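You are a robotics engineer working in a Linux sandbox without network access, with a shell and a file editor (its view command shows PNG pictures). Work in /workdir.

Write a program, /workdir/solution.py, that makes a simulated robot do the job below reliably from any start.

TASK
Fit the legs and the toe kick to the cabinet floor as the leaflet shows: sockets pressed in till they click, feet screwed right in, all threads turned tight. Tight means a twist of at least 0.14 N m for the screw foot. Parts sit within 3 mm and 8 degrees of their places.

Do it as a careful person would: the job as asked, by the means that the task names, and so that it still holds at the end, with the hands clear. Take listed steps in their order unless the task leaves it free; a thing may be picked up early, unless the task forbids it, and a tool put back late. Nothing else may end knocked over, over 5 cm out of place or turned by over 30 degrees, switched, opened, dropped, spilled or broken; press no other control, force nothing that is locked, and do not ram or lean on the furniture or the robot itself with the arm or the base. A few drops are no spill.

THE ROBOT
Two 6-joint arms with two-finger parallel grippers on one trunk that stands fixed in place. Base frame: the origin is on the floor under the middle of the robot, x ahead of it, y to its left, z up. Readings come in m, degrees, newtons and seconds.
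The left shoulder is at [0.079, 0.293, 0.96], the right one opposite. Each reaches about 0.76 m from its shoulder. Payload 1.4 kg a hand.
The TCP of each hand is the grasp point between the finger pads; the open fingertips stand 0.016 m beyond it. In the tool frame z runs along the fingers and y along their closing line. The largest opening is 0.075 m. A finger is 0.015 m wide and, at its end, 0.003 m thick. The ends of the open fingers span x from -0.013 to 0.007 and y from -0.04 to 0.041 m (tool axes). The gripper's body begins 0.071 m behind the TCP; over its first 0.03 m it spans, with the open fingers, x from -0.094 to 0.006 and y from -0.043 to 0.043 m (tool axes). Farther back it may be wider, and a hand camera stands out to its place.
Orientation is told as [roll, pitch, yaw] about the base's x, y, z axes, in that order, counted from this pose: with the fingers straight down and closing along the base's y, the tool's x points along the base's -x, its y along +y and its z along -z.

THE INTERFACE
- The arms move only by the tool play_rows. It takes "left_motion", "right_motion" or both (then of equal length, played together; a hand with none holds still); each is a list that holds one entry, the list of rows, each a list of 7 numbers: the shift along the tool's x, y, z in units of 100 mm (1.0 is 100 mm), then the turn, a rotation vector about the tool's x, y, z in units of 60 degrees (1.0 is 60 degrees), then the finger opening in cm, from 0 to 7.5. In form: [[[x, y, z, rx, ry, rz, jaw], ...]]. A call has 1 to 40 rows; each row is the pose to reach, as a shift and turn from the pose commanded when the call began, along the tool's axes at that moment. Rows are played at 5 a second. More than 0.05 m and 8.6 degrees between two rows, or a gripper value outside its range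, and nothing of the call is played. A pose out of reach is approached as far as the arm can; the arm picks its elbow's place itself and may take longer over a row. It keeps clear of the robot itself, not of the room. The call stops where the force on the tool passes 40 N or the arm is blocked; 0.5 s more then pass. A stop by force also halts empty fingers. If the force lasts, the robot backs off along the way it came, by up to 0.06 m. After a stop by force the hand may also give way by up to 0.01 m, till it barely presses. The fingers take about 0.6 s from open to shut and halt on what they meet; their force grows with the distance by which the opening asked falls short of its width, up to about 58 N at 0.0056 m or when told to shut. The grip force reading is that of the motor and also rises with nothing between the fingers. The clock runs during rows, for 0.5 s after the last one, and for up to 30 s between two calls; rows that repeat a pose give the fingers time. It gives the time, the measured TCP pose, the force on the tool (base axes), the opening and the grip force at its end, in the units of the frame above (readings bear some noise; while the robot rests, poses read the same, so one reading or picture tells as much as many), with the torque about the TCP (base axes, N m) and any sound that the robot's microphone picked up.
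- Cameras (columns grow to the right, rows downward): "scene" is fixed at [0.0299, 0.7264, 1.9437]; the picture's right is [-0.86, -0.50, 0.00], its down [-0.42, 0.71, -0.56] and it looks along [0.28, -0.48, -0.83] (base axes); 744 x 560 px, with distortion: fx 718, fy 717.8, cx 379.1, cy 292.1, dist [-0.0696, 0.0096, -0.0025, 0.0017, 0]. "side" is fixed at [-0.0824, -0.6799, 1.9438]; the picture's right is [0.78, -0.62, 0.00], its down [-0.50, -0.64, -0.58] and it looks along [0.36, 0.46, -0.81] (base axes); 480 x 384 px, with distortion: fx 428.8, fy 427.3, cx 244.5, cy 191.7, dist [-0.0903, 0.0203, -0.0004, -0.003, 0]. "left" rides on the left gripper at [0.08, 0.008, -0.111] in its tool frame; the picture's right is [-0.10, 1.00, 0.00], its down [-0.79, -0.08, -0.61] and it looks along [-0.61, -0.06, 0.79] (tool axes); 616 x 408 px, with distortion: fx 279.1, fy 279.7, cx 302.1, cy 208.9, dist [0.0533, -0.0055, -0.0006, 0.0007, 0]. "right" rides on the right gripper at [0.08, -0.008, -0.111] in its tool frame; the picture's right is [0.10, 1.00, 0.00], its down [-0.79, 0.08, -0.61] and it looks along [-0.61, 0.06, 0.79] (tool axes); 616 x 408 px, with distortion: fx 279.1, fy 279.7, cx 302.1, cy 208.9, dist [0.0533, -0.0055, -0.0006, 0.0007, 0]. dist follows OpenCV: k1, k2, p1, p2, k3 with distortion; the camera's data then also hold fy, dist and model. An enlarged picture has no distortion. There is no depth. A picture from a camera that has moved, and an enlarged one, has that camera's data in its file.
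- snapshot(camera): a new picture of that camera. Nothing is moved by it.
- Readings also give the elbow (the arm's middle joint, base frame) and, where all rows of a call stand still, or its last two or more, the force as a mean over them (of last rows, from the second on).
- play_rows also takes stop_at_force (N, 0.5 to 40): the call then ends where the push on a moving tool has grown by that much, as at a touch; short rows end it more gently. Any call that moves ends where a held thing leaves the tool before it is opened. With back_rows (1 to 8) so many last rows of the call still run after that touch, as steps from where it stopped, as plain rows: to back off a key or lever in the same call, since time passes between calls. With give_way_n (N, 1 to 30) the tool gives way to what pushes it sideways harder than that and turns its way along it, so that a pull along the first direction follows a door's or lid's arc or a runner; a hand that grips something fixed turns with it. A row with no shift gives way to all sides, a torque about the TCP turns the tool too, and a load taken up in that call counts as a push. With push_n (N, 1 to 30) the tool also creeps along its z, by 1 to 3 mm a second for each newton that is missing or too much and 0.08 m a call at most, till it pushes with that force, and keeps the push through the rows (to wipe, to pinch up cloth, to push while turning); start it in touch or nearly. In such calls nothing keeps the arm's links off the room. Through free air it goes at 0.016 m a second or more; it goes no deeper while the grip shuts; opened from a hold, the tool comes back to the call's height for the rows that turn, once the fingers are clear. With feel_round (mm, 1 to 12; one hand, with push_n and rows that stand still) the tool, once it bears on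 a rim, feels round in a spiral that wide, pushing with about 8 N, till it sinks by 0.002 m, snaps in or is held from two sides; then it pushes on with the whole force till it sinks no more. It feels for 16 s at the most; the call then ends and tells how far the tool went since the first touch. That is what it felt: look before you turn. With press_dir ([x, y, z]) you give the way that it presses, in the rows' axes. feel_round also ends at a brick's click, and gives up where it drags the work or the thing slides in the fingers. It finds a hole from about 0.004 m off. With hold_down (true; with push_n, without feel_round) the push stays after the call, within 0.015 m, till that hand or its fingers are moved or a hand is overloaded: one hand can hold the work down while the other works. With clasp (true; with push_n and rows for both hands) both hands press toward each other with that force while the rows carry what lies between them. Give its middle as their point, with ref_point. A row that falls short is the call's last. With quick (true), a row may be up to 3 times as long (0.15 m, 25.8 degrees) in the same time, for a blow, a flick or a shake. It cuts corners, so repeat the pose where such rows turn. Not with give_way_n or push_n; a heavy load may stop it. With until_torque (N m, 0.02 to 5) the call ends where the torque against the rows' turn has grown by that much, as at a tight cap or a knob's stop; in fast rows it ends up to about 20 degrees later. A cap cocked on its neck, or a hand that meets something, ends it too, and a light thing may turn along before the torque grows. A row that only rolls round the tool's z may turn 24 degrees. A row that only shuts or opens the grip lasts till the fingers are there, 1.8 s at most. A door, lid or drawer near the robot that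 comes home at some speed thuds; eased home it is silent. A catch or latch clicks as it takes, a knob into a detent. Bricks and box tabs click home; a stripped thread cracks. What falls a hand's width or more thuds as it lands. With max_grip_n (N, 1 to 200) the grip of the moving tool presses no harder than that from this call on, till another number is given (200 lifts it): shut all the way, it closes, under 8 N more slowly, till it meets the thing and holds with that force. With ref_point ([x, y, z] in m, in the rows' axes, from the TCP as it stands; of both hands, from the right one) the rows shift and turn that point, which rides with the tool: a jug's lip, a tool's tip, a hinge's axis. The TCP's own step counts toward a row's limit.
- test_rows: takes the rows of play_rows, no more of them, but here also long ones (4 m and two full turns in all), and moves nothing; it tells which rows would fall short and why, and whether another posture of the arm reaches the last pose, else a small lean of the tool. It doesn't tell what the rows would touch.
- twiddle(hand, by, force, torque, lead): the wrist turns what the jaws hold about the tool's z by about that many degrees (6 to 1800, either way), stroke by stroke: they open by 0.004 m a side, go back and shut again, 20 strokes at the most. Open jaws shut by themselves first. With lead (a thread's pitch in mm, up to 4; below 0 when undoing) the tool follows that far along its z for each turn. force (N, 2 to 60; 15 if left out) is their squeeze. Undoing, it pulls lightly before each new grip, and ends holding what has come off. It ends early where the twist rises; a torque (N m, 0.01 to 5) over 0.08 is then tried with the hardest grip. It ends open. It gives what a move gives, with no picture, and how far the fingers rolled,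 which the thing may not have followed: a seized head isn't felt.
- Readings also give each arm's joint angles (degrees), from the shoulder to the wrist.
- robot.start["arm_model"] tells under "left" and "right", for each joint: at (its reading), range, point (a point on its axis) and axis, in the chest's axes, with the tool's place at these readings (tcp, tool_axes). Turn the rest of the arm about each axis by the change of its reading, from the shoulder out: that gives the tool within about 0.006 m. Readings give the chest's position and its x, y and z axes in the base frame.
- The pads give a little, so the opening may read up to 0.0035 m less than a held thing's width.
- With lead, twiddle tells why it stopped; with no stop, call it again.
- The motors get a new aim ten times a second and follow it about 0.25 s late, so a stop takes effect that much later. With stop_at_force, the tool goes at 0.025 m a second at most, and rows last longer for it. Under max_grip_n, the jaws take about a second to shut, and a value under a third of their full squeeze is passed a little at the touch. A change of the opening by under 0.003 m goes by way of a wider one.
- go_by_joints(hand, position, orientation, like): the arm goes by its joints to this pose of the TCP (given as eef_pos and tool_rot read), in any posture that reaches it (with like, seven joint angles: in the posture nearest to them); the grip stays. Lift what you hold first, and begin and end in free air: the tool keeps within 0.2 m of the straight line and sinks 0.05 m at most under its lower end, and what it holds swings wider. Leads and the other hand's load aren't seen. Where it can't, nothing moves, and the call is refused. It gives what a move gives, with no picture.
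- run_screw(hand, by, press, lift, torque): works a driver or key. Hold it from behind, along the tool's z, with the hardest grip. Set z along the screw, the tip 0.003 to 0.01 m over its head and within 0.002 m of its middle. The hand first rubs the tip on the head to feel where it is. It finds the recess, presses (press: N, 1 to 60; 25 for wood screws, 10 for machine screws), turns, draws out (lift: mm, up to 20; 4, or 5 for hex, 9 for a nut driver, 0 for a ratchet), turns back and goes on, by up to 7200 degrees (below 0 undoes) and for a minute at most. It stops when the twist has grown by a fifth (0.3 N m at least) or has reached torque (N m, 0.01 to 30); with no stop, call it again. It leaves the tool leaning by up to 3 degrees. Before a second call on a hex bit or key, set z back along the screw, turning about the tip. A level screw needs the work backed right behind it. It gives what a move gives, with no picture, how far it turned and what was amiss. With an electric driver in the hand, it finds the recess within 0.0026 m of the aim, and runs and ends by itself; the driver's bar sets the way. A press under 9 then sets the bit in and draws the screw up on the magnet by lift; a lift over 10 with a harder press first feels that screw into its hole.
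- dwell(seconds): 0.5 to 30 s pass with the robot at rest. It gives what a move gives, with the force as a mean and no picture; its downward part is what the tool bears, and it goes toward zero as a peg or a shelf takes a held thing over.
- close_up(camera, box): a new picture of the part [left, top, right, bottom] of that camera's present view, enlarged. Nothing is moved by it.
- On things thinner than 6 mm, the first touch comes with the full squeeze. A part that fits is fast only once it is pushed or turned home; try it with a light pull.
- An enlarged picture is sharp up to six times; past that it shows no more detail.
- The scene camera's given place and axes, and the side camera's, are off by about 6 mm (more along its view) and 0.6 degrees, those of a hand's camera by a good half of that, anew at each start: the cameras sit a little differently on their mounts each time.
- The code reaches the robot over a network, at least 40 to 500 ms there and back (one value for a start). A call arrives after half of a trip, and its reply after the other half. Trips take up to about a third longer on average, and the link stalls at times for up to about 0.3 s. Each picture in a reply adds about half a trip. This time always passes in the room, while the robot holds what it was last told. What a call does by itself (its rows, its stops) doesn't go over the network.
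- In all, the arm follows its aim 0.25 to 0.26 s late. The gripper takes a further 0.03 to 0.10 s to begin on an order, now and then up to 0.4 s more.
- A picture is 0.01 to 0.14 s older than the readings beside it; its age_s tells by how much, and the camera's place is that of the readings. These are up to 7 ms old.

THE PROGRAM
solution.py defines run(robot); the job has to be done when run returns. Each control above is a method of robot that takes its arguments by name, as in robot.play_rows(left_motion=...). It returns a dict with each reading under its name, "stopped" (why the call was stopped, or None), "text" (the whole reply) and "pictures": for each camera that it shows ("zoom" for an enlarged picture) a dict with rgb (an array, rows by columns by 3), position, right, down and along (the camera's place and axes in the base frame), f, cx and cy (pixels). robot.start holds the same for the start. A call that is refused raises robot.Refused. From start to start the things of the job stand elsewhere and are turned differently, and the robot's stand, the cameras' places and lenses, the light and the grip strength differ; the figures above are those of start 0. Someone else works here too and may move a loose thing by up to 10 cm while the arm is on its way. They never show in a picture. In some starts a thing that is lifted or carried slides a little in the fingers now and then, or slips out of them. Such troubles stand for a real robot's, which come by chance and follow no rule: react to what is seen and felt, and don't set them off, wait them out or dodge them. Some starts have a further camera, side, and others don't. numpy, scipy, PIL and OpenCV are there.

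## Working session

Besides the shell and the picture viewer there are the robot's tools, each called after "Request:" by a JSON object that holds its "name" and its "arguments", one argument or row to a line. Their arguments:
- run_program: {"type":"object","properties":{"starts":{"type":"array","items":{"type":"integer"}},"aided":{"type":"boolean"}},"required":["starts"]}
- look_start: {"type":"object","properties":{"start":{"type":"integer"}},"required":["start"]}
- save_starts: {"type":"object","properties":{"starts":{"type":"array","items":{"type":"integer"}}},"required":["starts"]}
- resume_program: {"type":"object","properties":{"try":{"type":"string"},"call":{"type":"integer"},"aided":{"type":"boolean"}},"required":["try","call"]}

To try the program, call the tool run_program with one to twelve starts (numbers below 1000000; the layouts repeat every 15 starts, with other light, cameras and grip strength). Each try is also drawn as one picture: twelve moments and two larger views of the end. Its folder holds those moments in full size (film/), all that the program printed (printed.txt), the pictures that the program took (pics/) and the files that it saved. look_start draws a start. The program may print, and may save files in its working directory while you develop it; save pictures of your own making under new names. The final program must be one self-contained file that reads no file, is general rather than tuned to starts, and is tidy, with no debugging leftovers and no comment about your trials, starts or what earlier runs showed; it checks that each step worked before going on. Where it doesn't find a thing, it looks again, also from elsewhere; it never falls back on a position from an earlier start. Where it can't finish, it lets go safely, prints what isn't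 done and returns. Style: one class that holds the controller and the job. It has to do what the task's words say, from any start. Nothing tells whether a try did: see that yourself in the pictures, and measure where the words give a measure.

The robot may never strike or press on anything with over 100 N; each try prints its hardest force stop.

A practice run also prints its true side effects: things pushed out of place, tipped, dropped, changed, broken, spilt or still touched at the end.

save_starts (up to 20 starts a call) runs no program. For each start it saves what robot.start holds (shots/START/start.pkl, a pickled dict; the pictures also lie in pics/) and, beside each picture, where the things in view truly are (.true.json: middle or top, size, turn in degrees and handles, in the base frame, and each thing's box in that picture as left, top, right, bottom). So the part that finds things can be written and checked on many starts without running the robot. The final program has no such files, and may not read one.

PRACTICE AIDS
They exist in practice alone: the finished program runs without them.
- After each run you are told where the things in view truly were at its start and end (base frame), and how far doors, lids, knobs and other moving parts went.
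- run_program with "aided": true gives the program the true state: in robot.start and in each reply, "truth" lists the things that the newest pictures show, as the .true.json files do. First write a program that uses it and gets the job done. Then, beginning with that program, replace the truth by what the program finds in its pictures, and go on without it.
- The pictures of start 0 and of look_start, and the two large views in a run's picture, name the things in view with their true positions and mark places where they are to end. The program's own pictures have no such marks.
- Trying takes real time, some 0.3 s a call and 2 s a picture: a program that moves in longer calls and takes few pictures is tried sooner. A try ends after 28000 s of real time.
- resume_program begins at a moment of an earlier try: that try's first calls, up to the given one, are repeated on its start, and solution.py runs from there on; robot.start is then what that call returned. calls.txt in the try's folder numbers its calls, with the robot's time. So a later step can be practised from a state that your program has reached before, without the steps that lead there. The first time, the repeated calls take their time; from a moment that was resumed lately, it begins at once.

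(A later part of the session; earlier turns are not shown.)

```bash
cd /workdir && cat src/l_handle.py src/m_job.py
```

```text
    # -------------------------------------------------------------------------------------- taking and leaving

    def prospects(self, kind, tilted, fitting, without, reserved):
        """Where a part in the hand may go, with the cost from there on; and the cost onward from each grasp.

        It goes to an open leg if it is for fitting now, or to a free spot from which it is taken anew.
        """
        bodies, alike = self.bodies(*without), like_turns(kind)
        goals = np.array([level(*LEGS[leg], kind.seat) for leg in self.open_legs(kind.name)])
        goal_costs = 6.0 * (goals[:, 0, 3] < 0)
        direct = np.min([folded(kind, grasp_table(self.arms, kind, goal, bodies, kind.entry - kind.seat + HOVER)) + cost
                         for goal, cost in zip(goals, goal_costs)], 0)
        reserved = [*reserved, *((leg, 85 * MM) for leg in LEGS), *(((KICK_READY[0, 3], y), 60 * MM) for y in (-0.04, 0.04))]
        rests, tables, risks = [], [], []
        for number, spot in enumerate(staging_spots(self.bodies(), self.grounds(), reserved)):
            for tilt in kind.tilts[:2 if tilted and number < 7 else 1]:
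                for yaw in YAWS[::2] if tilt else YAWS[:1]:
                    rest = level(*spot, yaw) @ resting(kind, tilt)
                    if distances(carry(shift(z=12 * MM) @ rest, kind.shape.corners), bodies).min() > 10 * MM:
                        table = grasp_table(self.arms, kind, rest, bodies)
                        for turn in range(1 if tilt and kind.name == "socket" else direct.shape[1]):
                            rests.append(rest @ spin(2, YAWS[turn]))
                            tables.append(folded(kind, np.roll(table, -turn, 1)))
                            risks.append(6.0 * (kind.name == "tube" and not tilt))
        if not rests:
            raise RuntimeError("there is no free spot on the bench")
        held, rest_costs = staging_costs(direct, np.array(tables), np.array(risks))
        if not fitting:
            goal_costs, rest_costs = goal_costs + np.inf, np.minimum(rest_costs, 10 * STAGING)
            held = (np.array(tables) + rest_costs[:, None, None, None, None]).min(0)
        goals, rests = ((np.array(poses)[:, None] @ alike).reshape(-1, 4, 4) for poses in (goals, rests))
        return SimpleNamespace(held=np.tile(held, (1, len(alike), 1, 1)), goals=goals, rests=rests,
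                               goal_costs=np.repeat(goal_costs, len(alike)), rest_costs=np.repeat(rest_costs, len(alike)))

    def rise_for(self, thing):
        """How far a thing has to be lifted to be free."""
        on_leg = np.linalg.norm(LEGS - thing.pose[:2, 3], axis=1).min() < 10 * MM
        return max(RISE, (thing.kind.entry + HOVER - thing.pose[2, 3]) * on_leg)

    def best_grasp(self, thing, prospects, without=(), near=None):
        """The best way to take a part; where an arm is given as near, one that differs little from how that stands."""
        kind, bodies = thing.kind, self.bodies(thing, *without)
        poses = grasps(kind.name)[0]
        table = grasp_table(self.arms, kind, thing.pose, bodies, self.rise_for(thing)) + prospects.held
        table += self.random.uniform(0, min(self.setbacks, 4), table.shape[:3] + (1,))
        for number, arm in enumerate(self.arms):
            if arm is near:
                table[number] += 1.5 * (3 - np.einsum("ij,...ij", self.pose(arm)[:3, :3], (thing.pose @ poses)[..., :3, :3])) * 4
            elif near or np.abs(arm.aim - self.park_joints(arm)).max() < 3 * DEG:
                table[number] += 5 if near else 1
        best = np.unravel_index(table.argmin(), table.shape)
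        grasp = SimpleNamespace(cost=table[best], arm=self.arms[best[0]], pose=poses[best[1:]], width=kind.width, firm=True)
        if np.isinf(grasp.cost) and np.isfinite(prospects.rest_costs).any():
            grasp = stretched_grasp(self.arms, thing, bodies, self.random)
        grasp.thing, grasp.prospects = thing, prospects
        return grasp

    def plan(self, parts, fitting, without=(), reserved=()):
        """The best grasp of any of these parts of one kind, or None."""
        tilted = any(lean(part.pose) > 30 * DEG for part in parts)
        prospects = self.prospects(parts[0].kind, tilted, fitting, [*without, *parts[:len(parts) == 1]], reserved)
        best = min((self.best_grasp(part, prospects, without) for part in parts), key=lambda grasp: grasp.cost)
        return best if np.isfinite(best.cost) else None

    def look_closely(self, arm, thing):
        """Measures a resting thing anew with the camera of the hand that is over it."""
        fit = self.refit([self.photo(arm.name, carry(thing.pose, thing.kind.shape.corners), 0.3)], thing, 4 * MM)
        if not fit:
            self.doubts.append(middle_of(thing))
            self.forget(thing)
            raise RuntimeError(f"the {thing.kind.name} isn't where it was seen")
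        thing.pose = fit.pose

    def go_over(self, grasp):
        grasp.arm.gap = min(grasp.width + SPARE, OPEN)
        self.travel(grasp.arm, joints_for(grasp.arm, shift(z=self.rise_for(grasp.thing)) @ grasp.thing.pose @ grasp.pose)[0])

    def fetch(self, grasp):
        """Goes to a part, looks at it, and takes it with the grasp that then seems best. Gives that grasp."""
        thing = grasp.thing
        for _ in range(3):
            self.go_over(grasp)
            arm = grasp.arm
            self.look_closely(arm, thing)
            grasp = self.best_grasp(thing, grasp.prospects, near=arm)
            if np.isinf(grasp.cost):
                raise RuntimeError(f"the {thing.kind.name} can't be reached where it lies")
            if grasp.arm is arm and np.linalg.norm(to_twist(inverse(self.pose(arm)) @ thing.pose @ grasp.pose)[3:]) < 25 * DEG:
                break
        self.go_over(grasp)
        self.close_on(grasp.arm, thing, thing.pose @ grasp.pose, grasp.width)
        self.move(grasp.arm, shift(z=self.rise_for(thing)) @ thing.pose @ grasp.pose, 0.4)
        self.regard_load(grasp.arm)
        return grasp

    def close_on(self, arm, thing, hand, width):
        """Brings the open hand down to a pose at a thing, and grips the thing."""
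        self.trim(arm)
        self.move(arm, shift(z=0.7 * RISE) @ hand)
        self.trim(arm, 0.7)
        self.move(arm, hand, 0.35)
        if self.settle(arm, 1.5 * MM) > 7 * MM:
            raise RuntimeError(f"the hand didn't get down to the {thing.kind.name}")
        self.set_gap(arm, 0, max_grip_n=200)
        self.forget(thing)
        if not -4.5 * MM < self.width(arm) - width < 2.5 * MM:
            raise RuntimeError(f"the fingers didn't close on the {thing.kind.name}")
        arm.load = SimpleNamespace(kind=thing.kind, grip=inverse(self.pose(arm)) @ thing.pose, width=self.width(arm), origin=thing.pose)

    def holds(self, arm):
        return arm.load is not None and abs(self.width(arm) - arm.load.width) < 6 * MM

    def regard_load(self, arm, also=np.zeros((0, 3))):
        """Measures how a part sits in the hand, in a picture that also shows some points. Gives that picture."""
        load = arm.load
        if not self.holds(arm):
            raise RuntimeError(f"the {load.kind.name} has left the hand")
        view = self.photo(arm.name, np.vstack([carry(self.load_pose(arm), load.kind.shape.corners), also]))
        best = None
        for scale in (1, 3):
            fit = fit_shape([view], load.kind.shape, self.load_pose(arm), held_spread(load, scale), starts=3 * scale)
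            best = fit if fit and (not best or fit.score > best.score) else best
            if best and best.score > SURE:
                break
        if not best or best.score < FOUND:
            raise RuntimeError(f"the {load.kind.name} isn't seen in the hand")
        load.grip = inverse(self.pose(arm)) @ best.pose
        return view

    def load_joints(self, arm, pose):
        """Joint angles that bring the load to a pose."""
        return joints_for(arm, pose @ inverse(arm.load.grip))[0]

    def bear(self, arm, pose, force):
        """Aims the load at a pose and bears down on it with a force."""
        order = self.load_joints(arm, pose) + self.leaning(arm, -UP * force, pose[:3, 3])
        stopped = self.play(arm, np.array([order, order]))
        if not self.holds(arm):
            raise RuntimeError(f"the {arm.load.kind.name} has left the hand")
        return stopped

    def release(self, arm, rise):
        """Eases off, opens the fingers and rises."""
        self.play(arm, arm.joints[None])
        hand, arm.load = true_pose(arm, arm.aim), None
        self.set_gap(arm, self.width(arm) + SPARE + 2 * MM)
        self.move(arm, shift(z=rise) @ hand, 0.5)

    def best_place(self, arm, poses, costs, rise):
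        """The cost and the pose of the best of some places for the load."""
        usable = np.isfinite(costs)
        costs = costs[usable] + pose_costs(arm, poses[usable] @ inverse(arm.load.grip), arm.load.width + SPARE, self.bodies(), rise, 25 * DEG)
        return (costs.min(), poses[usable][costs.argmin()]) if len(costs) else (np.inf, None)

    def set_down(self, arm, prospects):
        """Sets the load down on the best free spot, or else where it came from."""
        cost, rest = self.best_place(arm, prospects.rests, np.minimum(prospects.rest_costs, 10 * STAGING), RISE)
        rest, kind = rest if np.isfinite(cost) else arm.load.origin, arm.load.kind
        self.travel(arm, self.load_joints(arm, shift(z=RISE) @ rest))
        self.regard_load(arm)
        self.trim(arm)
        self.move(arm, shift(z=8 * MM) @ rest @ inverse(arm.load.grip), 0.4)
        self.trim(arm, 0.7)
        self.move(arm, shift(z=-1 * MM) @ rest @ inverse(arm.load.grip), 0.06)
        self.bear(arm, shift(z=-3 * MM) @ rest, 2)
        thing = SimpleNamespace(kind=kind, pose=shift(*(self.load_pose(arm) - rest)[:2, 3]) @ rest)
        self.loose.append(thing)
        self.release(arm, RISE)
        self.look_closely(arm, thing)

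    # ------------------------------------------------------------------------------------------------ the legs

    def advance(self, name):
        """Brings one part of a kind to its leg, or does what has to come before that."""
        legs = LEGS[self.open_legs(name)]
        strays = [thing for thing in self.loose if thing.kind.name in LEG_PARTS
                  and np.linalg.norm(legs - middle_of(thing)[:2], axis=1).min() < 70 * MM]
        parts = strays[:1] or self.things(name)
        if not parts:
            self.doubts = []
            raise RuntimeError(f"no {name} is to be seen")
        fitting = parts[0].kind.name == name
        grasp = self.plan(parts, fitting)
        if not grasp or not grasp.firm:
            blocker = self.find_blocker(parts, legs, fitting, grasp.cost - 8 if grasp else np.inf)
            if blocker and blocker.kind.large:
                return self.stand_kick()
            if blocker:
                grasp = self.plan([blocker], False, reserved=[(middle_of(part), 0.17) for part in parts]) or grasp
        if not grasp:
            raise RuntimeError(f"no {parts[0].kind.name} can be brought to its place")
        grasp = self.fetch(grasp)
        self.deliver(grasp.arm, grasp.prospects, grasp.firm)

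    def find_blocker(self, parts, legs, fitting, cost):
        """The loose thing without which one of these parts could be handled for less than this cost, or None."""
        places = np.vstack([[middle_of(part) for part in parts], np.c_[legs, [FLOOR_TOP] * len(legs)]])
        others = [thing for thing in self.loose if thing.kind.name != "holder" and all(thing is not part for part in parts)
                  and apart(thing.pose, KICK_READY) > 20 * MM]
        others.sort(key=lambda thing: distances(places, [(thing.kind.shape, thing.pose)], 0.3).min())
        plans = [self.plan(parts, fitting, [other]) for other in others[:4]]
        costs = [plan.cost + 8 * other.kind.large if plan else np.inf for plan, other in zip(plans, others)]
        if costs and min(costs) < cost:
            return others[np.argmin(costs)]
        return others[self.random.integers(min(len(others), 1 + self.setbacks, 4))] if others and np.isinf(cost) else None

    def deliver(self, arm, prospects, firm):
        """Fits the part in the hand where it can go straight to a leg; else sets it down."""
        kind = arm.load.kind
        for _ in range(3 * firm):
            cost, goal = self.best_place(arm, prospects.goals, prospects.goal_costs, kind.entry - kind.seat + HOVER)
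            if np.isinf(cost) or cost > self.best_place(arm, prospects.rests, prospects.rest_costs, RISE)[0] + 4:
                break
            leg = int(np.linalg.norm(LEGS - goal[:2, 3], axis=1).argmin())
            entry = self.take_aim(arm, leg, shift(z=kind.entry - kind.seat) @ goal)
            if entry is not None and self.feel_in(arm, entry):
                return self.leave_on_leg(arm, leg)
            self.move(arm, shift(z=kind.entry + HOVER - self.load_pose(arm)[2, 3]) @ true_pose(arm, arm.aim), 0.4)
        self.set_down(arm, prospects)

    def take_aim(self, arm, leg, entry):
        """Brings a part over its leg and sees both in one picture. Gives the pose in which it should enter, or None
        if it has slid in the fingers so far that the hand can't bring it there."""
        kind = arm.load.kind
        support = self.fitted.get(({"tube": "socket", "clip": "tube", "foot": "tube"}.get(kind.name), leg))
        shape, pose = (support.kind.shape, support.pose) if support else (LEG_HOLES, shift(*LEGS[leg]))
        self.travel(arm, self.load_joints(arm, shift(z=HOVER) @ entry))
        view = self.regard_load(arm, carry(pose, shape.corners))
        spread = np.r_[np.array([2.5, 2.5, 0.2]) * MM, np.array([1, 1, 0] if kind.entry > 0.1 else [0.1, 0.1, 0.5]) * DEG + 1e-4]
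        fit = fit_shape([view], shape, pose, spread, [(kind.shape, self.load_pose(arm)), *self.screens(support)])
        if fit and fit.score < FOUND:
            raise RuntimeError("the leg isn't where it was seen")
        if fit:
            entry = shift(*(carry(fit.pose, [(0, 0, kind.entry - pose[2, 3])])[0] - entry[:3, 3])[:2]) @ entry
        cost = pose_costs(arm, (shift(z=kind.seat - kind.entry) @ entry @ inverse(arm.load.grip))[None], arm.load.width,
                          self.bodies(), kind.entry - kind.seat, 25 * DEG)
        self.trim(arm)
        return entry if np.isfinite(cost[0]) else None

    def tap(self, arm, pose, over, under):
        """Lowers the load lightly from some way over a pose to some way under it. Tells where it got to from there."""
        heights = (over + 6 * MM, over + 6 * MM, over + 3 * MM, over, over / 3, -under / 2, -under)
        path = np.array([self.load_joints(arm, shift(z=height) @ pose) for height in heights])
        stopped = self.play(arm, path[:4])
        self.trim(arm, 0.6)
        stopped = stopped or self.play(arm, path[4:] + np.outer((0, 0.5, 1), self.leaning(arm, -UP * 3, pose[:3, 3])))
        if not self.holds(arm) or (stopped and "reach" not in stopped):
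            raise RuntimeError(f"the {arm.load.kind.name} was stopped over its leg: {stopped}")
        return self.load_pose(arm)[:3, 3] - pose[:3, 3]

    def feel_in(self, arm, entry):
        """Touches down beside the opening to learn its height, then taps wherever the opening most likely is, until
        the part sinks in and goes home. Tells whether it did."""
        beside = 6 * MM * unit(self.pose(arm)[:3, 1] * (1, 1, 0))
        depth = np.clip(self.tap(arm, rigid(place=beside) @ entry, 5 * MM, 6 * MM)[2], -6 * MM, 6 * MM)
        ray = self.load_pose(arm)[:3, 3] + UP * 25 * MM - self.camera_pose(arm.name)[:3, 3]
        arm.load.grip = inverse(self.pose(arm)) @ rigid(place=-depth * ray / min(ray[2], -0.6 * np.linalg.norm(ray))) @ self.load_pose(arm)
        arm.load.grip = inverse(self.pose(arm)) @ shift(z=entry[2, 3] - self.load_pose(arm)[2, 3]) @ self.load_pose(arm)
        offsets = np.moveaxis(np.mgrid[-20:21, -20:21], 0, -1) * 0.25 * MM
        squares = (offsets ** 2).sum(-1) / MM ** 2
        belief, heights = np.exp(-squares / 2) + 0.03 * np.exp(-squares / 12), [0.0]
        for _ in range(10):
            aim = offsets.reshape(-1, 2)[ndimage.gaussian_filter(belief, 3.2).argmax()]
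            reached = self.tap(arm, shift(*aim) @ entry, 2 * MM, 4 * MM)
            if reached[2] < np.median(heights) - 1.2 * MM and self.push_home(arm, shift(*reached[:2]) @ entry):
                return True
            heights.append(reached[2])
            belief *= 1 - 0.9 / (1 + np.exp((np.linalg.norm(offsets - reached[:2], axis=-1) - 1 * MM) / (0.2 * MM)))
        return False

    def push_home(self, arm, entry):
        """Presses a socket in until it clicks, or slides another part down as far as it goes. Tells whether it got there."""
        kind = arm.load.kind
        if kind.name == "socket":
            self.clicked = False
            for force in (8, 14, 19, 24, 29, 33):
                stopped = self.bear(arm, shift(z=-6 * MM) @ entry, force)
                if self.clicked or stopped or (force > 12 and self.load_pose(arm)[2, 3] > kind.entry - 2 * MM):
                    break
            return self.clicked or self.load_pose(arm)[2, 3] < kind.seat + 1 * MM
        seat = shift(z=kind.seat - kind.entry) @ entry
        if kind.name == "clip":
            seat = level(*(self.fitted["tube", int(np.linalg.norm(LEGS - seat[:2, 3], axis=1).argmin())].pose[:2, 3] + seat[:2, 3]) / 2, kind.seat)
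        way = blend(entry, seat, np.linspace(0, 1, 3 + int((kind.entry - kind.seat) / (8 * MM)))[1:])
        self.play(arm, self.load_joints(arm, way) + self.leaning(arm, -UP * 2, seat[:3, 3]))
        for force, turn in ((4, 0), (7, 4), (7, -4), (10, 0)):
            self.bear(arm, shift(z=-2 * MM) @ seat @ spin(2, turn * DEG), force)
            if self.load_pose(arm)[2, 3] < kind.seat + 2.5 * MM:
                return True
        return False

    def leave_on_leg(self, arm, leg):
        """Lets go of a part on its leg, a clip with its tab turned exactly to the front, and checks how it sits."""
        kind = arm.load.kind
        for _ in range(3 * (kind.name == "clip")):
            self.play(arm, arm.joints[None])
            self.regard_load(arm)
            here = self.load_pose(arm)
            if abs(heading(here)) < 0.8 * DEG:
                break
            self.play(arm, self.load_joints(arm, here @ spin(2, -heading(here)))[None])
        part = SimpleNamespace(kind=kind, pose=level(*self.load_pose(arm)[:2, 3], kind.seat, heading(self.load_pose(arm))))
        self.release(arm, max(RISE, kind.entry - kind.seat + HOVER))
        view = self.photo(arm.name, carry(part.pose, kind.shape.corners), 0.3)
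        fit = fit_shape([view], kind.shape, part.pose, np.r_[np.array([1.5, 1.5, 3]) * MM, np.array([1, 1, 3]) * DEG], self.screens())
        if not fit or fit.score < FOUND:
            raise RuntimeError(f"the {kind.name} isn't seen on its leg")
        part.pose = fit.pose
        self.note_on_leg(part, leg, 5 * MM)

    def screw_arc(self, foot):
        """The arm that can turn a foot farthest in one stroke, its grasp, and the headings of the stroke."""
        kind, choices = foot.kind, []
        for arm, pitch in itertools.product(self.arms, np.arange(0, 56, 5) * DEG):
            grasp = grasp_poses(kind.grip * UP, 0, pitch, BACKS[0])
            base = carry(arm.stand, [arm.links.base])[0]
            yaws = np.arctan2(*(foot.pose[:2, 3] - base[:2])[::-1]) + np.arange(115, -116, -5) * DEG
            costs = pose_costs(arm, rigid(about(2, yaws), (*foot.pose[:2, 3], FOOT_HOME)) @ grasp, OPEN, self.bodies(foot),
                               kind.seat - FOOT_HOME, margin=(6 * MM, 3 * DEG))
            for run in ndimage.find_objects(ndimage.label(np.isfinite(costs))[0]):
                spare = max(0, len(yaws[run]) - 37) // 2
                stroke = yaws[run][spare:spare + 37]
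                choices.append((len(stroke) * (1 - 0.5 * pitch) - 20 * (len(arm.sightings) < 5), arm, grasp, stroke))
        if not choices or len(max(choices, key=lambda choice: choice[0])[3]) < 5:
            raise RuntimeError("no hand can turn the foot")
        return max(choices, key=lambda choice: choice[0])[1:]

    def screw(self, leg):
        """Screws a foot in with a light grip, stroke by stroke, tightens it with a hard one, and checks its height."""
        foot = self.fitted["foot", leg]
        arm, grasp, yaws = self.screw_arc(foot)
        middle, stroke = len(yaws) // 2, yaws[0] - yaws[-1]

        def joints(turns, heights):
            return joints_for(arm, rigid(about(2, turns), foot.pose[:3, 3] * (1, 1, 0) + np.multiply.outer(heights, UP)) @ grasp)[0]

        def twist():
            return self.reading[f"{arm.name}_torque"][2]

        arm.gap = OPEN
        self.travel(arm, joints(yaws[middle], foot.pose[2, 3] + 30 * MM))
        height = self.see_foot(arm, foot, 2.5 * MM)
        self.trim(arm)
        self.follow(arm, joints(yaws[[middle] * 3], height + np.array([20, 8, 0]) * MM))
        self.trim(arm, 0.6)
        now, stalls = middle, 0
        for _ in range(int(4.5 * 2 * np.pi / stroke) + 2):
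            self.follow(arm, joints(np.r_[yaws[now::-3], yaws[0]], height), quick=True)
            self.grip_foot(arm, 12 + 6 * stalls)
            lower = max(height - THREAD_PITCH * stroke / (2 * np.pi), FOOT_HOME)
            turns = np.linspace(yaws[0], yaws[-1], 2 + int(stroke / (14 * DEG)))
            self.follow(arm, joints(turns, np.linspace(height, lower, len(turns)) - 1 * MM), quick=True)
            now, height, stalled = len(yaws) - 1, lower, twist() > 0.17
            self.play(arm, arm.joints[None])
            self.set_gap(arm, OPEN)
            if stalled:
                self.follow(arm, joints(np.r_[yaws[:middle:-3], yaws[middle]], height), quick=True)
                now, stalls = middle, stalls + 1
                if self.tighten(arm, joints(yaws[middle] - np.arange(0, 15, 2) * DEG, height - 1 * MM)):
                    break
        else:
            raise RuntimeError("the foot doesn't come tight")
        self.follow(arm, joints(yaws[[middle] * 2], np.array([height + 15 * MM, FOOT_HOME + 45 * MM])))
        foot.pose[2, 3] = FOOT_HOME
        if self.see_foot(arm, foot, 1.5 * MM) > FOOT_HOME + 4 * MM:
            raise RuntimeError("the foot isn't right in")
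        self.tight.add(leg)

    def see_foot(self, arm, foot, sideways):
        """Measures a foot on its tube, and tells the height of its lower end."""
        view = self.photo(arm.name, carry(foot.pose, FOOT.corners), 0.5)
        spread = np.r_[sideways, sideways, 3 * MM, 1 * DEG, 1 * DEG, 1e-4]
        fits = [fit_shape([view], FOOT, level(*foot.pose[:2, 3], z), spread, self.screens(foot), 2)
                for z in np.linspace(FOOT_HOME, foot.kind.seat, 3)]
        fit = max(filter(None, fits), key=lambda one: one.merit, default=None)
        if not fit or fit.score < FOUND:
            self.fitted = {key: part for key, part in self.fitted.items() if part is not foot}
            raise RuntimeError("the foot isn't seen on its tube")
        foot.pose = level(*carry(fit.pose, [foot.kind.grip * UP])[0, :2], fit.pose[2, 3])
        return fit.pose[2, 3]

    def grip_foot(self, arm, force):
        self.set_gap(arm, 0, max_grip_n=force)
        if abs(self.width(arm) - KINDS["foot"].width) > 5 * MM:
            raise RuntimeError("the fingers didn't close on the foot")

    def tighten(self, arm, path):
        """Twists a foot with the hardest grip, a little farther each time. Tells whether it stood the twist."""
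        self.grip_foot(arm, 200)
        start, tight = self.reading[f"{arm.name}_torque"][2], False
        for joints in path[2:]:
            self.follow(arm, joints[None])
            tight = self.reading[f"{arm.name}_torque"][2] - max(start, 0) > TIGHT
            if tight:
                break
        self.play(arm, arm.joints[None])
        self.set_gap(arm, OPEN)
        return tight
```

```bash
cd /workdir && cat src/n_kick.py src/z_run.py; cat dev/common.py; cat tools/world.py tools/truth.py tools/dv.py
```

```text
    # -------------------------------------------------------------------------------------------- the toe kick

    def kick_grasp(self, kick, goal):
        """The arm and the grasp, at the middle of the toe kick's upper edge, that best take it to a goal. To reach it
        the hand may lean across it; it rights itself in the fingers. Gives the leaning grasp and the righted one."""
        side, pitch, tilt = np.array(list(itertools.product((-90, 90), range(-20, 41, 5), range(0, 37, 3)))).T * DEG
        edge, upright = shift(-kick.kind.width / 2, 0, kick.kind.grip), grasp_poses(np.zeros(3), side, pitch, BACKS[0])
        leaning, righted = edge @ spin(1, -tilt) @ upright, edge @ upright
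        costs = np.array([pose_costs(arm, kick.pose @ leaning, KICK_GAP, self.bodies(kick), askew=45 * DEG)
                          + pose_costs(arm, goal @ righted, KICK_GAP, self.bodies(kick)) + (tilt / (8 * DEG)) ** 2 + 3 * pitch ** 2
                          for arm in self.arms])
        costs += self.random.uniform(0, min(self.setbacks, 3), costs.shape)
        number, best = np.unravel_index(costs.argmin(), costs.shape)
        if np.isinf(costs.min()):
            raise RuntimeError("the toe kick can't be reached")
        return self.arms[number], leaning[best], righted[best]

    def take_kick(self, goal, rise):
        if not self.things("toe kick"):
            raise RuntimeError("the toe kick isn't to be seen standing")
        kick = self.things("toe kick")[0]
        arm, leaning, righted = self.kick_grasp(kick, goal)
        arm.gap = KICK_GAP
        self.travel(arm, joints_for(arm, shift(z=RISE) @ kick.pose @ leaning)[0])
        self.look_closely(arm, kick)
        hand = kick.pose @ leaning
        self.close_on(arm, kick, hand, kick.kind.width)
        arm.load.grip = inverse(righted)
        arm.trail = arm.trail + self.leaning(arm, UP * KICK_WEIGHT, hand[:3, 3])
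        self.move(arm, shift(z=rise) @ hand, 0.25)
        return arm

    def regard_kick(self, arm):
        """Measures how the toe kick hangs in the hand: with the hand's camera, then against the floor with the fixed ones."""
        self.regard_load(arm)
        views = [self.photo(name, carry(self.load_pose(arm), KICK.corners), 0.05) for name in self.stands]
        spread = np.r_[[1.5 * MM] * 3, [0.7 * DEG] * 3]
        fit = fit_shape(views, KICK, self.load_pose(arm), spread, finger_screens(self.pose(arm), self.width(arm)) + self.screens())
        if fit and fit.score > FOUND:
            arm.load.grip = inverse(self.pose(arm)) @ fit.pose

    def put_kick(self, arm):
        """Stands the toe kick in the hand on the floor, in front of the legs."""
        self.travel(arm, self.load_joints(arm, shift(z=30 * MM) @ KICK_READY))
        self.trim(arm)
        self.regard_kick(arm)
        self.move(arm, shift(z=12 * MM) @ KICK_READY @ inverse(arm.load.grip), 0.2)
        self.settle(arm, 1.5 * MM)
        self.move(arm, shift(z=-1 * MM) @ KICK_READY @ inverse(arm.load.grip), 0.06)
        self.bear(arm, shift(z=-2 * MM) @ KICK_READY, KICK_WEIGHT)
        kick = SimpleNamespace(kind=arm.load.kind, pose=level(*self.load_pose(arm)[:2, 3], FLOOR_TOP, heading(self.load_pose(arm))))
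        self.loose.append(kick)
        arm.trail = arm.trail - self.leaning(arm, UP * KICK_WEIGHT, self.pose(arm)[:3, 3])
        self.release(arm, RISE)
        self.look_closely(arm, kick)

    def stand_kick(self):
        self.put_kick(self.take_kick(KICK_READY, RISE))

    def see_tabs(self, views):
        """Where the middle between the clips' tabs is."""
        tabs = []
        for leg in FRONT_LEGS:
            clip = self.fitted["clip", leg]
            fit = fit_shape(views, CLIP, clip.pose, np.r_[0.7 * MM, 0.7 * MM, 0.1 * MM, 1e-3, 1e-3, 3 * DEG], self.screens(clip))
            clip.pose = fit.pose if fit and fit.score > LIKELY else clip.pose
            tabs.append(carry(clip.pose, [(-37.1 * MM, 0, 0)])[0])
        return np.mean(tabs, 0)

    def hang_kick(self):
        """Leans the toe kick against the clips' tabs, with its channels over them, and slides it down."""
        if not any(apart(kick.pose, KICK_READY) < 15 * MM for kick in self.things("toe kick")):
            return self.stand_kick()
        for arm in self.arms:
            self.park(arm)
        self.follow_floor()
        tabs = self.see_tabs([self.photo(name, carry(shift(*LEGS[leg], 46 * MM), CLIP.corners), 0.5) for leg in FRONT_LEGS for name in self.stands])
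        home = shift(tabs[0], tabs[1], FLOOR_TOP)
        arm = self.take_kick(KICK_HOME, 38 * MM)
        for number, offset in enumerate(np.array([0, 2, -2, 0, 4, -4, 1, -1]) * MM):
            over = shift(y=offset, z=38 * MM) @ home
            for look in (number % 3 == 0, False):
                self.move(arm, shift(x=-13 * MM) @ over @ inverse(arm.load.grip), 0.3)
                self.settle(arm, 0.8 * MM, 3)
                if look:
                    self.regard_kick(arm)
            if self.slide_kick(arm, over):
                break
        else:
            raise RuntimeError("the toe kick doesn't go down on the tabs")
        kick = SimpleNamespace(kind=arm.load.kind, pose=level(*self.load_pose(arm)[:2, 3], FLOOR_TOP))
        self.loose.append(kick)
        arm.trail = arm.trail - self.leaning(arm, UP * KICK_WEIGHT, self.pose(arm)[:3, 3])
        self.release(arm, RISE + 20 * MM)
        self.park(arm)
        self.follow_floor()
        views = [self.photo(name, carry(kick.pose, KICK.corners), 0.05) for name in self.stands]
        fit = fit_shape(views, KICK, kick.pose, np.r_[3 * MM, 3 * MM, 0.3 * MM, 0.1 * DEG, 1 * DEG, 1 * DEG], self.screens(kick))
        if not fit or fit.score < FOUND or np.abs((carry(fit.pose, KICK.corners) - carry(KICK_HOME, KICK.corners))[:16:2]).max() > 4 * MM:
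            raise RuntimeError("the toe kick isn't in its place")
        kick.pose, self.kick_hung = fit.pose, True

    def slide_kick(self, arm, over):
        """Presses the toe kick's back lightly against the tabs and lowers it. Tells whether it got down to the floor."""
        push = self.leaning(arm, np.array([1.5, 0, 0]), over[:3, 3])
        self.follow(arm, self.load_joints(arm, blend(shift(x=-13 * MM) @ over, over, np.linspace(0.2, 1, 5))))
        self.follow(arm, self.load_joints(arm, over) + np.outer((0.3, 0.6, 1), push))
        start, down = over, self.leaning(arm, -UP * 2, self.pose(arm)[:3, 3])
        for drop, least in ((14 * MM, 8 * MM), (42 * MM, 33 * MM)):
            end = shift(z=-drop) @ over
            self.follow(arm, self.load_joints(arm, blend(start, end, np.linspace(0.15, 1, 7))) + push + down)
            start = end
            if self.load_pose(arm)[2, 3] > over[2, 3] - least:
                self.follow(arm, self.load_joints(arm, blend(self.load_pose(arm), over, np.linspace(0, 1, 4))))
                return False
        return True

    # ------------------------------------------------------------------------------------------------- the job

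    def prepare(self):
        """Clears the fixed cameras' view, finds the floor and the leaflet, and learns the arms' errors."""
        for arm in self.arms:
            self.park(arm)
            self.renew_order(arm)
        if "leaflet" not in self.fixtures:
            self.find_floor()
            self.find_leaflet()
        for arm in self.arms:
            if len(arm.sightings) < 5:
                self.calibrate(arm)

    def let_go(self, arm):
        """After a setback: sets down what the hand still holds, or just opens it, and rises clear."""
        if self.holds(arm) and not hasattr(arm.load, "troubled"):
            arm.load.troubled, kind = True, arm.load.kind
            height = 60 * MM if kind.large else kind.entry + HOVER
            self.move(arm, shift(z=max(height - self.load_pose(arm)[2, 3], 5 * MM)) @ self.pose(arm), 0.3)
            if kind.large:
                self.put_kick(arm)
            else:
                self.set_down(arm, self.prospects(kind, True, False, (), ()))
        arm.load = None
        if self.pose(arm)[2, 3] < 0.17:
            self.play(arm, arm.joints[None])
            self.set_gap(arm, max(arm.gap, self.width(arm) + SPARE))
            self.move(arm, shift(z=0.18 - self.pose(arm)[2, 3]) @ self.pose(arm), 0.5)

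    def still_to_do(self):
        steps = [f"{len(self.open_legs(name))} x {name}" for name in LEG_PARTS if self.open_legs(name)]
        steps += [f"{len(LEGS) - len(self.tight)} x screwing a foot tight"] * (len(self.tight) < len(LEGS))
        return steps + ["the toe kick"] * (not self.kick_hung)

    def next_step(self):
        """Does the next thing in the leaflet's order."""
        slack = [leg for name, leg in self.fitted if name == "foot" and leg not in self.tight]
        names = [name for name in LEG_PARTS if self.open_legs(name)]
        if slack:
            self.screw(slack[0])
        elif names:
            self.advance(names[0])
        else:
            self.hang_kick()

    def work(self):
        """Works through the job; after each setback it lets go, looks at everything anew and goes on from there."""
        ready, steps = False, 0
        while self.still_to_do() and self.setbacks <= MOST_SETBACKS and steps < MOST_STEPS:
            try:
                if self.surveyed:
                    steps += 1
                    self.next_step()
                else:
                    for arm in self.arms:
                        self.let_go(arm)
                    if not ready:
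                        self.prepare()
                        ready = True
                    self.survey()
                    self.surveyed = True
            except (RuntimeError, ValueError, self.robot.Refused) as trouble:
                self.setbacks, self.surveyed = self.setbacks + 1, False
                print(f"Setback: {trouble}.")
        for arm in self.arms:
            for step in (self.let_go, self.let_go, self.park):
                try:
                    step(arm)
                except (RuntimeError, ValueError, self.robot.Refused) as trouble:
                    print(f"While clearing the {arm.name} hand: {trouble}.")
        print(f"Not done: {', '.join(self.still_to_do())}." if self.still_to_do() else "The legs and the toe kick are fitted.")


def run(robot):
    CabinetFitter(robot).work()


import pickle, time
np.set_printoptions(precision=4, suppress=True, linewidth=220)
def mmdeg(t): return (np.asarray(t) * np.r_[[1000] * 3, [1 / DEG] * 3]).round(2)
class Dev(CabinetFitter):
    def __init__(s, robot):
        super().__init__(robot); s.views=[]; s.log=[]; s.t0=time.time()
    def photo(s, name, *a, tag=None, **k):
        v=super().photo(name,*a,**k); v.tag=tag; v.time=s.reading['time_s']
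        if v.hand: v.tcp=s.pose(s.arms[HANDS.index(name)])
        s.views.append(v); return v
    def call(s, control, **a):
        r=super().call(control,**a)
        extra=[k for k in s.reading if not k.startswith(('left','right','chest')) and k not in('stopped','text','pictures','time_s','truth','stops so far') and not k.startswith('stopped')]
        if r or extra: print('   !!',s.reading['time_s'],r,{k:s.reading[k] for k in extra})
        return r
    def dump(s, **more):
        pickle.dump(dict(views=s.views,log=s.log,arms=s.arms,stands=s.stands,truth=s.robot.start.get('truth'),**more),open('log.pkl','wb'))
    def go(s, arm, pose, speed=1.0):
        q,room=joints_for(arm,pose)
        if room<0: print('   no room',room/DEG)
        rows=s.rows_along(arm,[q],speed); return s.play(arm,[*rows,rows[-1]])
    def park(s, arm): s.play(arm, s.rows_along(arm,[s.park_joints(arm)]))
    def setup(s, hands=HANDS):
        for arm in s.arms: s.park(arm)
        s.find_floor()
        for arm in s.arms:
            if arm.name in hands:
                s.calibrate(arm); print(arm.name,'zeros',(arm.errors[ZEROS]/DEG).round(2),'sag',(arm.errors[SAG]/DEG).round(2),'play',(arm.errors[PLAY]/DEG).round(2),'stand',mmdeg(arm.errors[STAND]),'mount',mmdeg(arm.errors[MOUNT]))
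                if arm.name!=hands[-1]: s.park(arm)
        print('setup done',s.reading['time_s'],round(time.time()-s.t0))
    def truth(s, name, floor, truth=None):
        """true things in the floor frame"""
        out=[]
        for t in truth or s.robot.start['truth']:
            if t['name']==name: out.append((inverse(floor)@level(*t['centre'],t['yaw']*DEG),t['tilt']))
        return out
    def floor_guess(s):
        g=inverse(s.arms[0].stand)
        if abs(heading(g))>0.5: return level(0.336,-0.357,0.74,-45*DEG)
        return level(round(g[0,3]/0.05)*0.05,round((g[1,3]+0.02)/0.05)*0.05-0.02,0.74)
    def parts(s, name, truth=None):
        out=[]
        for P,t in s.truth(name,s.floor_guess(),truth):
            P=P@shift(z=-dict(socket=18.5,tube=45.5,foot=21,clip=9)[name.split()[-1]]*MM)
            if 'clip' in name: P=P@spin(2,np.pi/2)@shift(x=8*MM)
            if t<5: P[2,3]=0 if P[2,3]<0.003 or 1 else P[2,3]; out.append(P)
        return out
    def base(s,arm): return carry(arm.stand,[arm.links.base])[0]
    def az(s,arm,p): return np.arctan2(*(np.asarray(p)[:2]-s.base(arm)[:2])[::-1])
    def see(s,arm,shape,P,spread,tag=None,extra=(),screens=()):
        v=s.photo(arm.name,np.vstack([carry(P,shape.corners),*extra]),0.15,tag=tag)
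        f=fit_shape([v],shape,P,np.array(spread)*np.r_[[MM]*3,[DEG]*3],screens); v.fits=[(tag,f.pose)]
        print('  see',tag,mmdeg(to_twist(inverse(P)@f.pose)),'score %.2f n %d'%(f.score,f.count)); return f.pose,v
    def state(s,arm,tag,held=np.eye(4),goal=np.eye(4)):
        print('  ',tag,'t%.1f'%s.reading['time_s'],mmdeg(to_twist(inverse(goal)@s.pose(arm)@held)),'F',s.reading[arm.name+'_force'],'T',s.reading[arm.name+'_torque'],'gap',s.width(arm),s.reading[arm.name+'_finger_force'])
    def grab(s,arm,shape,P,G,tag,openw=OPEN,force=200,up=0.06):
        s.go(arm,shift(z=0.14)@P@G); s.set_gap(arm,openw); s.move(arm,shift(z=up)@P@G); s.play(arm,[arm.aim])
        P,v=s.see(arm,shape,P,(6,6,2,.3,.3,3),tag)
        s.move(arm,shift(z=0.01)@P@G,0.6); s.move(arm,P@G,0.3); s.settle(arm,P@G,1*MM,2); s.state(arm,'at grasp',inverse(G),P)
        s.set_gap(arm,0,force); s.state(arm,'shut',inverse(G),P)
        s.move(arm,shift(z=0.06)@P@G,0.6); s.play(arm,[arm.aim])
        Q,v=s.see(arm,shape,s.pose(arm)@inverse(G),(1.5,1.5,1.5,2,2,2),tag+' held')
        return inverse(v.tcp)@Q
    def over(s,arm,shape,H,goal,tag,up=0.02):
        s.move(arm,shift(z=max(0,goal[2,3]+0.07-(s.pose(arm)@H)[2,3]))@s.pose(arm)); s.go(arm,shift(z=0.07)@goal@inverse(H)); s.move(arm,shift(z=up)@goal@inverse(H),0.6); s.play(arm,[arm.aim])
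        v=s.photo(arm.name); b=v.pose; print('  holes',s.sight_holes(arm,v),mmdeg(to_twist(inverse(b)@v.pose)))
        Q,v=s.see(arm,shape,s.pose(arm)@H,(1,1,1,1,1,1),tag+' over',extra=[carry(goal,shape.corners)]); return inverse(v.tcp)@Q
    def miss(s,arm,H,goal): return mmdeg(to_twist(inverse(goal)@s.pose(arm)@H))
    def tap(s,arm,H,goal,off,corr,force=3,lift=0.008):
        Q=lambda z: joints_for(arm,goal@shift(*off,z)@inverse(H))[0]+corr
        s.play(arm,[Q(lift),Q(lift),Q(lift*0.6),Q(0.002)]); a=s.miss(arm,H,goal)
        lean=s.leaning(arm,-UP*force,goal[:3,3]); s.play(arm,[Q(0),Q(-0.002)+lean*0.5,Q(-0.004)+lean]); b=s.miss(arm,H,goal)
        return a,b
    def taps(s,arm,H,goal,offs):
        corr=np.zeros(6)
        for off in offs:
            off=np.array(off)*MM; a,b=s.tap(arm,H,goal,off,corr); print('  tap',off*1000,a[:3],b, s.reading[arm.name+'_force'])
            corr=corr+0.6*(joints_for(arm,goal@shift(*off,0.002)@inverse(H))[0]-joints_for(arm,goal@from_twist(a*np.r_[[MM]*3,[DEG]*3])@inverse(H))[0])
            s.log.append((off,a,b))
        return corr,b
    def press(s,arm,H,goal,forces,point=None):
        for f in forces:
            s.play(arm,[joints_for(arm,goal@inverse(H))[0]+s.leaning(arm,-UP*f,goal[:3,3])]*2); s.state(arm,'press %d'%f,H,goal)
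    def leave(s,arm,w,up=0.07):
        s.play(arm,[arm.joints]*2); s.set_gap(arm,w); s.move(arm,shift(z=up)@s.pose(arm),0.7); s.play(arm,[arm.aim])
    def seek(s,arm,H,goal,sink,radius=1.0,force=3,n=12,first=(6,0)):
        """touch beside the hole for the depth, then tap where the hole most likely is"""
        corr=np.zeros(6); U=np.r_[[MM]*3,[DEG]*3]
        def tap(off,lift=0.008):
            nonlocal corr
            a,b=s.tap(arm,H,goal,off,corr,force,lift); print('  tap',(off*1000).round(1),a[:3],b, s.reading[arm.name+'_force'])
            corr=corr+0.6*(joints_for(arm,goal@shift(*off,0.002)@inverse(H))[0]-joints_for(arm,goal@from_twist(a*U)@inverse(H))[0]); return b
        if first is not None:
            b=tap(np.array(first)*MM); P=s.pose(arm)@H; ray=P[:3,3]+UP*0.025-s.camera_pose(arm.name)[:3,3]
            H=inverse(s.pose(arm))@shift(*(ray/ray[2]*-b[2]*MM))@P
        g=np.stack(np.meshgrid(*[np.arange(-5,5.01,0.25)]*2),-1); p=np.exp(-0.5*(g**2).sum(-1)/1.0)+0.02*np.exp(-0.5*(g**2).sum(-1)/6)
        for k in range(n):
            off=g.reshape(-1,2)[ndimage.gaussian_filter(p,radius/0.25*0.8).argmax()]
            b=tap(off*MM)
            if b[2]<-sink: return H,True
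            p*=1-0.9/(1+np.exp((np.linalg.norm(g-b[:2],axis=-1)-radius)/0.2))
        return H,False
    def best_yaw(s,arm,P,G,period,more=()):
        c=[P@spin(2,k*period) for k in range(int(round(2*np.pi/period)))]
        return min(c,key=lambda Q:abs(wrap(heading(Q@G@spin(1,np.pi))-s.az(arm,P[:3,3]))))
def resumed(robot, run):
    import glob
    L=pickle.load(open(glob.glob(f'/workdir/runs/{run}*/log.pkl')[0],'rb')); n=int(run.split('start')[1])
    now=robot.start; robot.start=pickle.load(open(f'/workdir/shots/{n}/start.pkl','rb'))
    s=Dev(robot); s.arms=L['arms']; s.stands=L['stands']; s.reading=now; robot.start['truth']=L['truth']; return s
import sys,json,glob; sys.path.insert(0,'/workdir/tools')
from truth import *
CENTRES={0:(.45,-.02),1:(.40,-.07),2:(.40,-.12),3:(.40,-.02),4:(.50,-.07),5:(.40,-.07),6:(.40,.03),7:(.339,-.369),8:(.45,.08),9:(.45,-.07),10:(.35,-.02),11:(.40,-.02),12:(.50,-.12),13:(.40,-.02),14:(.45,-.02)}
def world(n):
    s=pickle.load(open(f'/workdir/shots/{n}/start.pkl','rb')); F=level(CENTRES[n][0]-0.003,CENTRES[n][1],0.74,-45*DEG*(n==7))
    f=CabinetFitter(SimpleNamespace(start=s))
    for a in f.arms: a.stand=inverse(F); a.sightings=[0]*9
    T={}
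    for fn in glob.glob(f'/workdir/shots/{n}/pics/*.true.json'):
        j=json.load(open(fn)); j=j if isinstance(j,list) else [v for v in j.values() if isinstance(v,list)][0]
        for t in j:
            if t['name'] in NAMES: T[t['name'],tuple(t['centre'])]=t
    things=[]
    for t in T.values():
        k=NAMES[t['name']]; kind=KINDS['toe kick' if k=='kick' else k]; P=inverse(F)@level(*t['centre'],t['yaw']*DEG); tilt=0
        if k=='holder': continue
        if k=='clip': P=P@spin(2,np.pi/2)@shift(x=8*MM)
        if k=='kick': P=P@spin(2,np.pi/2)@shift(x=4*MM)
        if t['tilt']>5: tilt=90 if k=='tube' else 60; P=P@spin(2,TURN)
        P[2,3]=round(t['foot_top_z'][0]-0.74,3) if not tilt else 0.018*(abs(P[1,3])<0.18 and P[0,3]<0.12)
        things.append(SimpleNamespace(kind=kind,pose=P@resting(kind,tilt),fitted=False,tilt=tilt))
    things+=[SimpleNamespace(kind=KINDS['holder'],pose=shift(0.025,y),fitted=False,tilt=0) for y in(-0.31,0.31)]
    return f,things
TURN=np.pi/2
import sys; sys.path.insert(0,'/workdir/tools')
from dv import *
RUNS=[f'013_start{n}' for n in (15,16,17,18,19,20,21,22,23,24,27,28)]
NAMES={'leg socket':'socket','leg tube':'tube','screw foot':'foot','toe kick clip':'clip','toe kick':'kick','holder block':'holder'}
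def floor_guess(L):
    g=inverse(L['arms'][0].stand)
    if abs(heading(g))>0.5: return level(0.338,-0.368,0.74,-45*DEG)
    return level(round(g[0,3]/0.05)*0.05-0.003,round((g[1,3]+0.02)/0.05)*0.05-0.02,0.74)
def truths(L,key='truth'):
    F=inverse(floor_guess(L))
    return [(NAMES[t['name']],F@level(*t['centre'],t['yaw']*DEG),t['tilt']) for t in L[key] if t['name'] in NAMES]
import sys,pickle; sys.path.insert(0,'/workdir')
from lib import *
from PIL import Image
np.set_printoptions(precision=4,suppress=True,linewidth=200)
def mmdeg(t): return (np.asarray(t) * np.r_[[1000] * 3, [1 / DEG] * 3]).round(2)
def load(run): 
    import glob
    return pickle.load(open(glob.glob(f'/workdir/runs/{run}*/log.pkl')[0],'rb'))
def bright(rgb,g=0.6): return np.ascontiguousarray((255*(rgb/255.)**g).astype(np.uint8))
def line(im,v,P,c=(255,0,0),closed=False):
    cv2.polylines(im,[(project(v,np.asarray(P,float))*8).round().astype(np.int32)],closed,c,1,cv2.LINE_AA,3)
def dots(im,px,c=(255,0,0),r=1):
    for p in px: cv2.circle(im,tuple((p*8).round().astype(int)),int(r*8),c,-1,cv2.LINE_AA,3)
def sheet(ims,nc,fn='/tmp/a.png',scale=1):
    w=max(i.shape[1] for i in ims); h=max(i.shape[0] for i in ims); W=np.zeros((h*((len(ims)+nc-1)//nc),w*nc,3),np.uint8)
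    for n,i in enumerate(ims): W[h*(n//nc):h*(n//nc)+i.shape[0],w*(n%nc):w*(n%nc)+i.shape[1]]=i
    if scale!=1: W=cv2.resize(W,None,fx=scale,fy=scale,interpolation=cv2.INTER_AREA)
    Image.fromarray(W).save(fn)
def wire(im,v,pose,pts,c=(255,0,0)):
    pts=np.array(pts,float); h=ConvexHull(pts); E={}
    for s,n in zip(h.simplices,h.equations):
        for a,b in((0,1),(1,2),(0,2)): E.setdefault(tuple(sorted((s[a],s[b]))),[]).append(n[:3])
    for e,n in E.items():
        if n[0]@n[1]<0.999: line(im,v,carry(pose,pts[list(e)]),c)
def boxpts(x,y,z): return np.array(list(itertools.product(x,y,z)))*MM
def prep(V):
    for v in V: v.blurs={}; v.screens=getattr(v,'screens',[])
    return V
def draw(im,v,shape,pose,c=(255,0,0),screens=(),r=1):
    rows=visible_edges(v,shape,pose,screens); dots(im,project(v,carry(pose,shape.edges[rows,:3])),c,r); return im
def fit_dims(make,dims,groups,spread,fixed=(),iters=6):
    """groups: list of (views,pose); every view gets its own small camera slack"""
    dims=dict(dims); names=[k for k in dims if k not in fixed]
    items=[(v,P.copy()) for V,P in groups for v in V]
    for it in range(iters):
        S=make(**dims); D=[(make(**{**dims,k:dims[k]+1e-3}).edges[:,:3]-S.edges[:,:3])/1e-3 for k in names]
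        A=[];b=[];n=len(items); out=[]
        for i,(v,P) in enumerate(items):
            f=fit_shape([v],S,P,spread if it==0 else spread*0.5); P[:]=f.pose; out.append(round(f.score,2))
            p=edge_profiles(v,S,P,2.5*MM if it<3 else 1.5*MM); o,w=edge_peaks(p); sg=(0.9 if it<2 else 0.5 if it<4 else 0.3)*MM
            bel=w*np.exp(-0.5*(o/sg)**2); bel/=bel.sum(1,keepdims=True)+0.08; W=bel.sum(1); t=(bel*o).sum(1)/(W+1e-9)
            a=np.zeros((len(t),len(names)+6*n)); a[:,:len(names)]=np.stack([(d[p.rows]*p.moves[:,:3]).sum(1) for d in D],1); a[:,len(names)+6*i:len(names)+6*i+6]=p.moves*spread*0.4
            A.append(a*np.sqrt(W)[:,None]/(0.3*MM)); b.append(t*np.sqrt(W)/(0.3*MM))
        A=np.vstack(A); b=np.concatenate(b); H=np.linalg.inv(A.T@A+np.eye(A.shape[1])*np.r_[[0.5]*len(names),[1]*6*n]); x=H@A.T@b
        for k,d in zip(names,x): dims[k]+=d
    print(np.array(out),{k:(round(float(dims[k]),2),round(float(np.sqrt(H[j,j])),2)) for j,k in enumerate(names)})
    return dims,items
```

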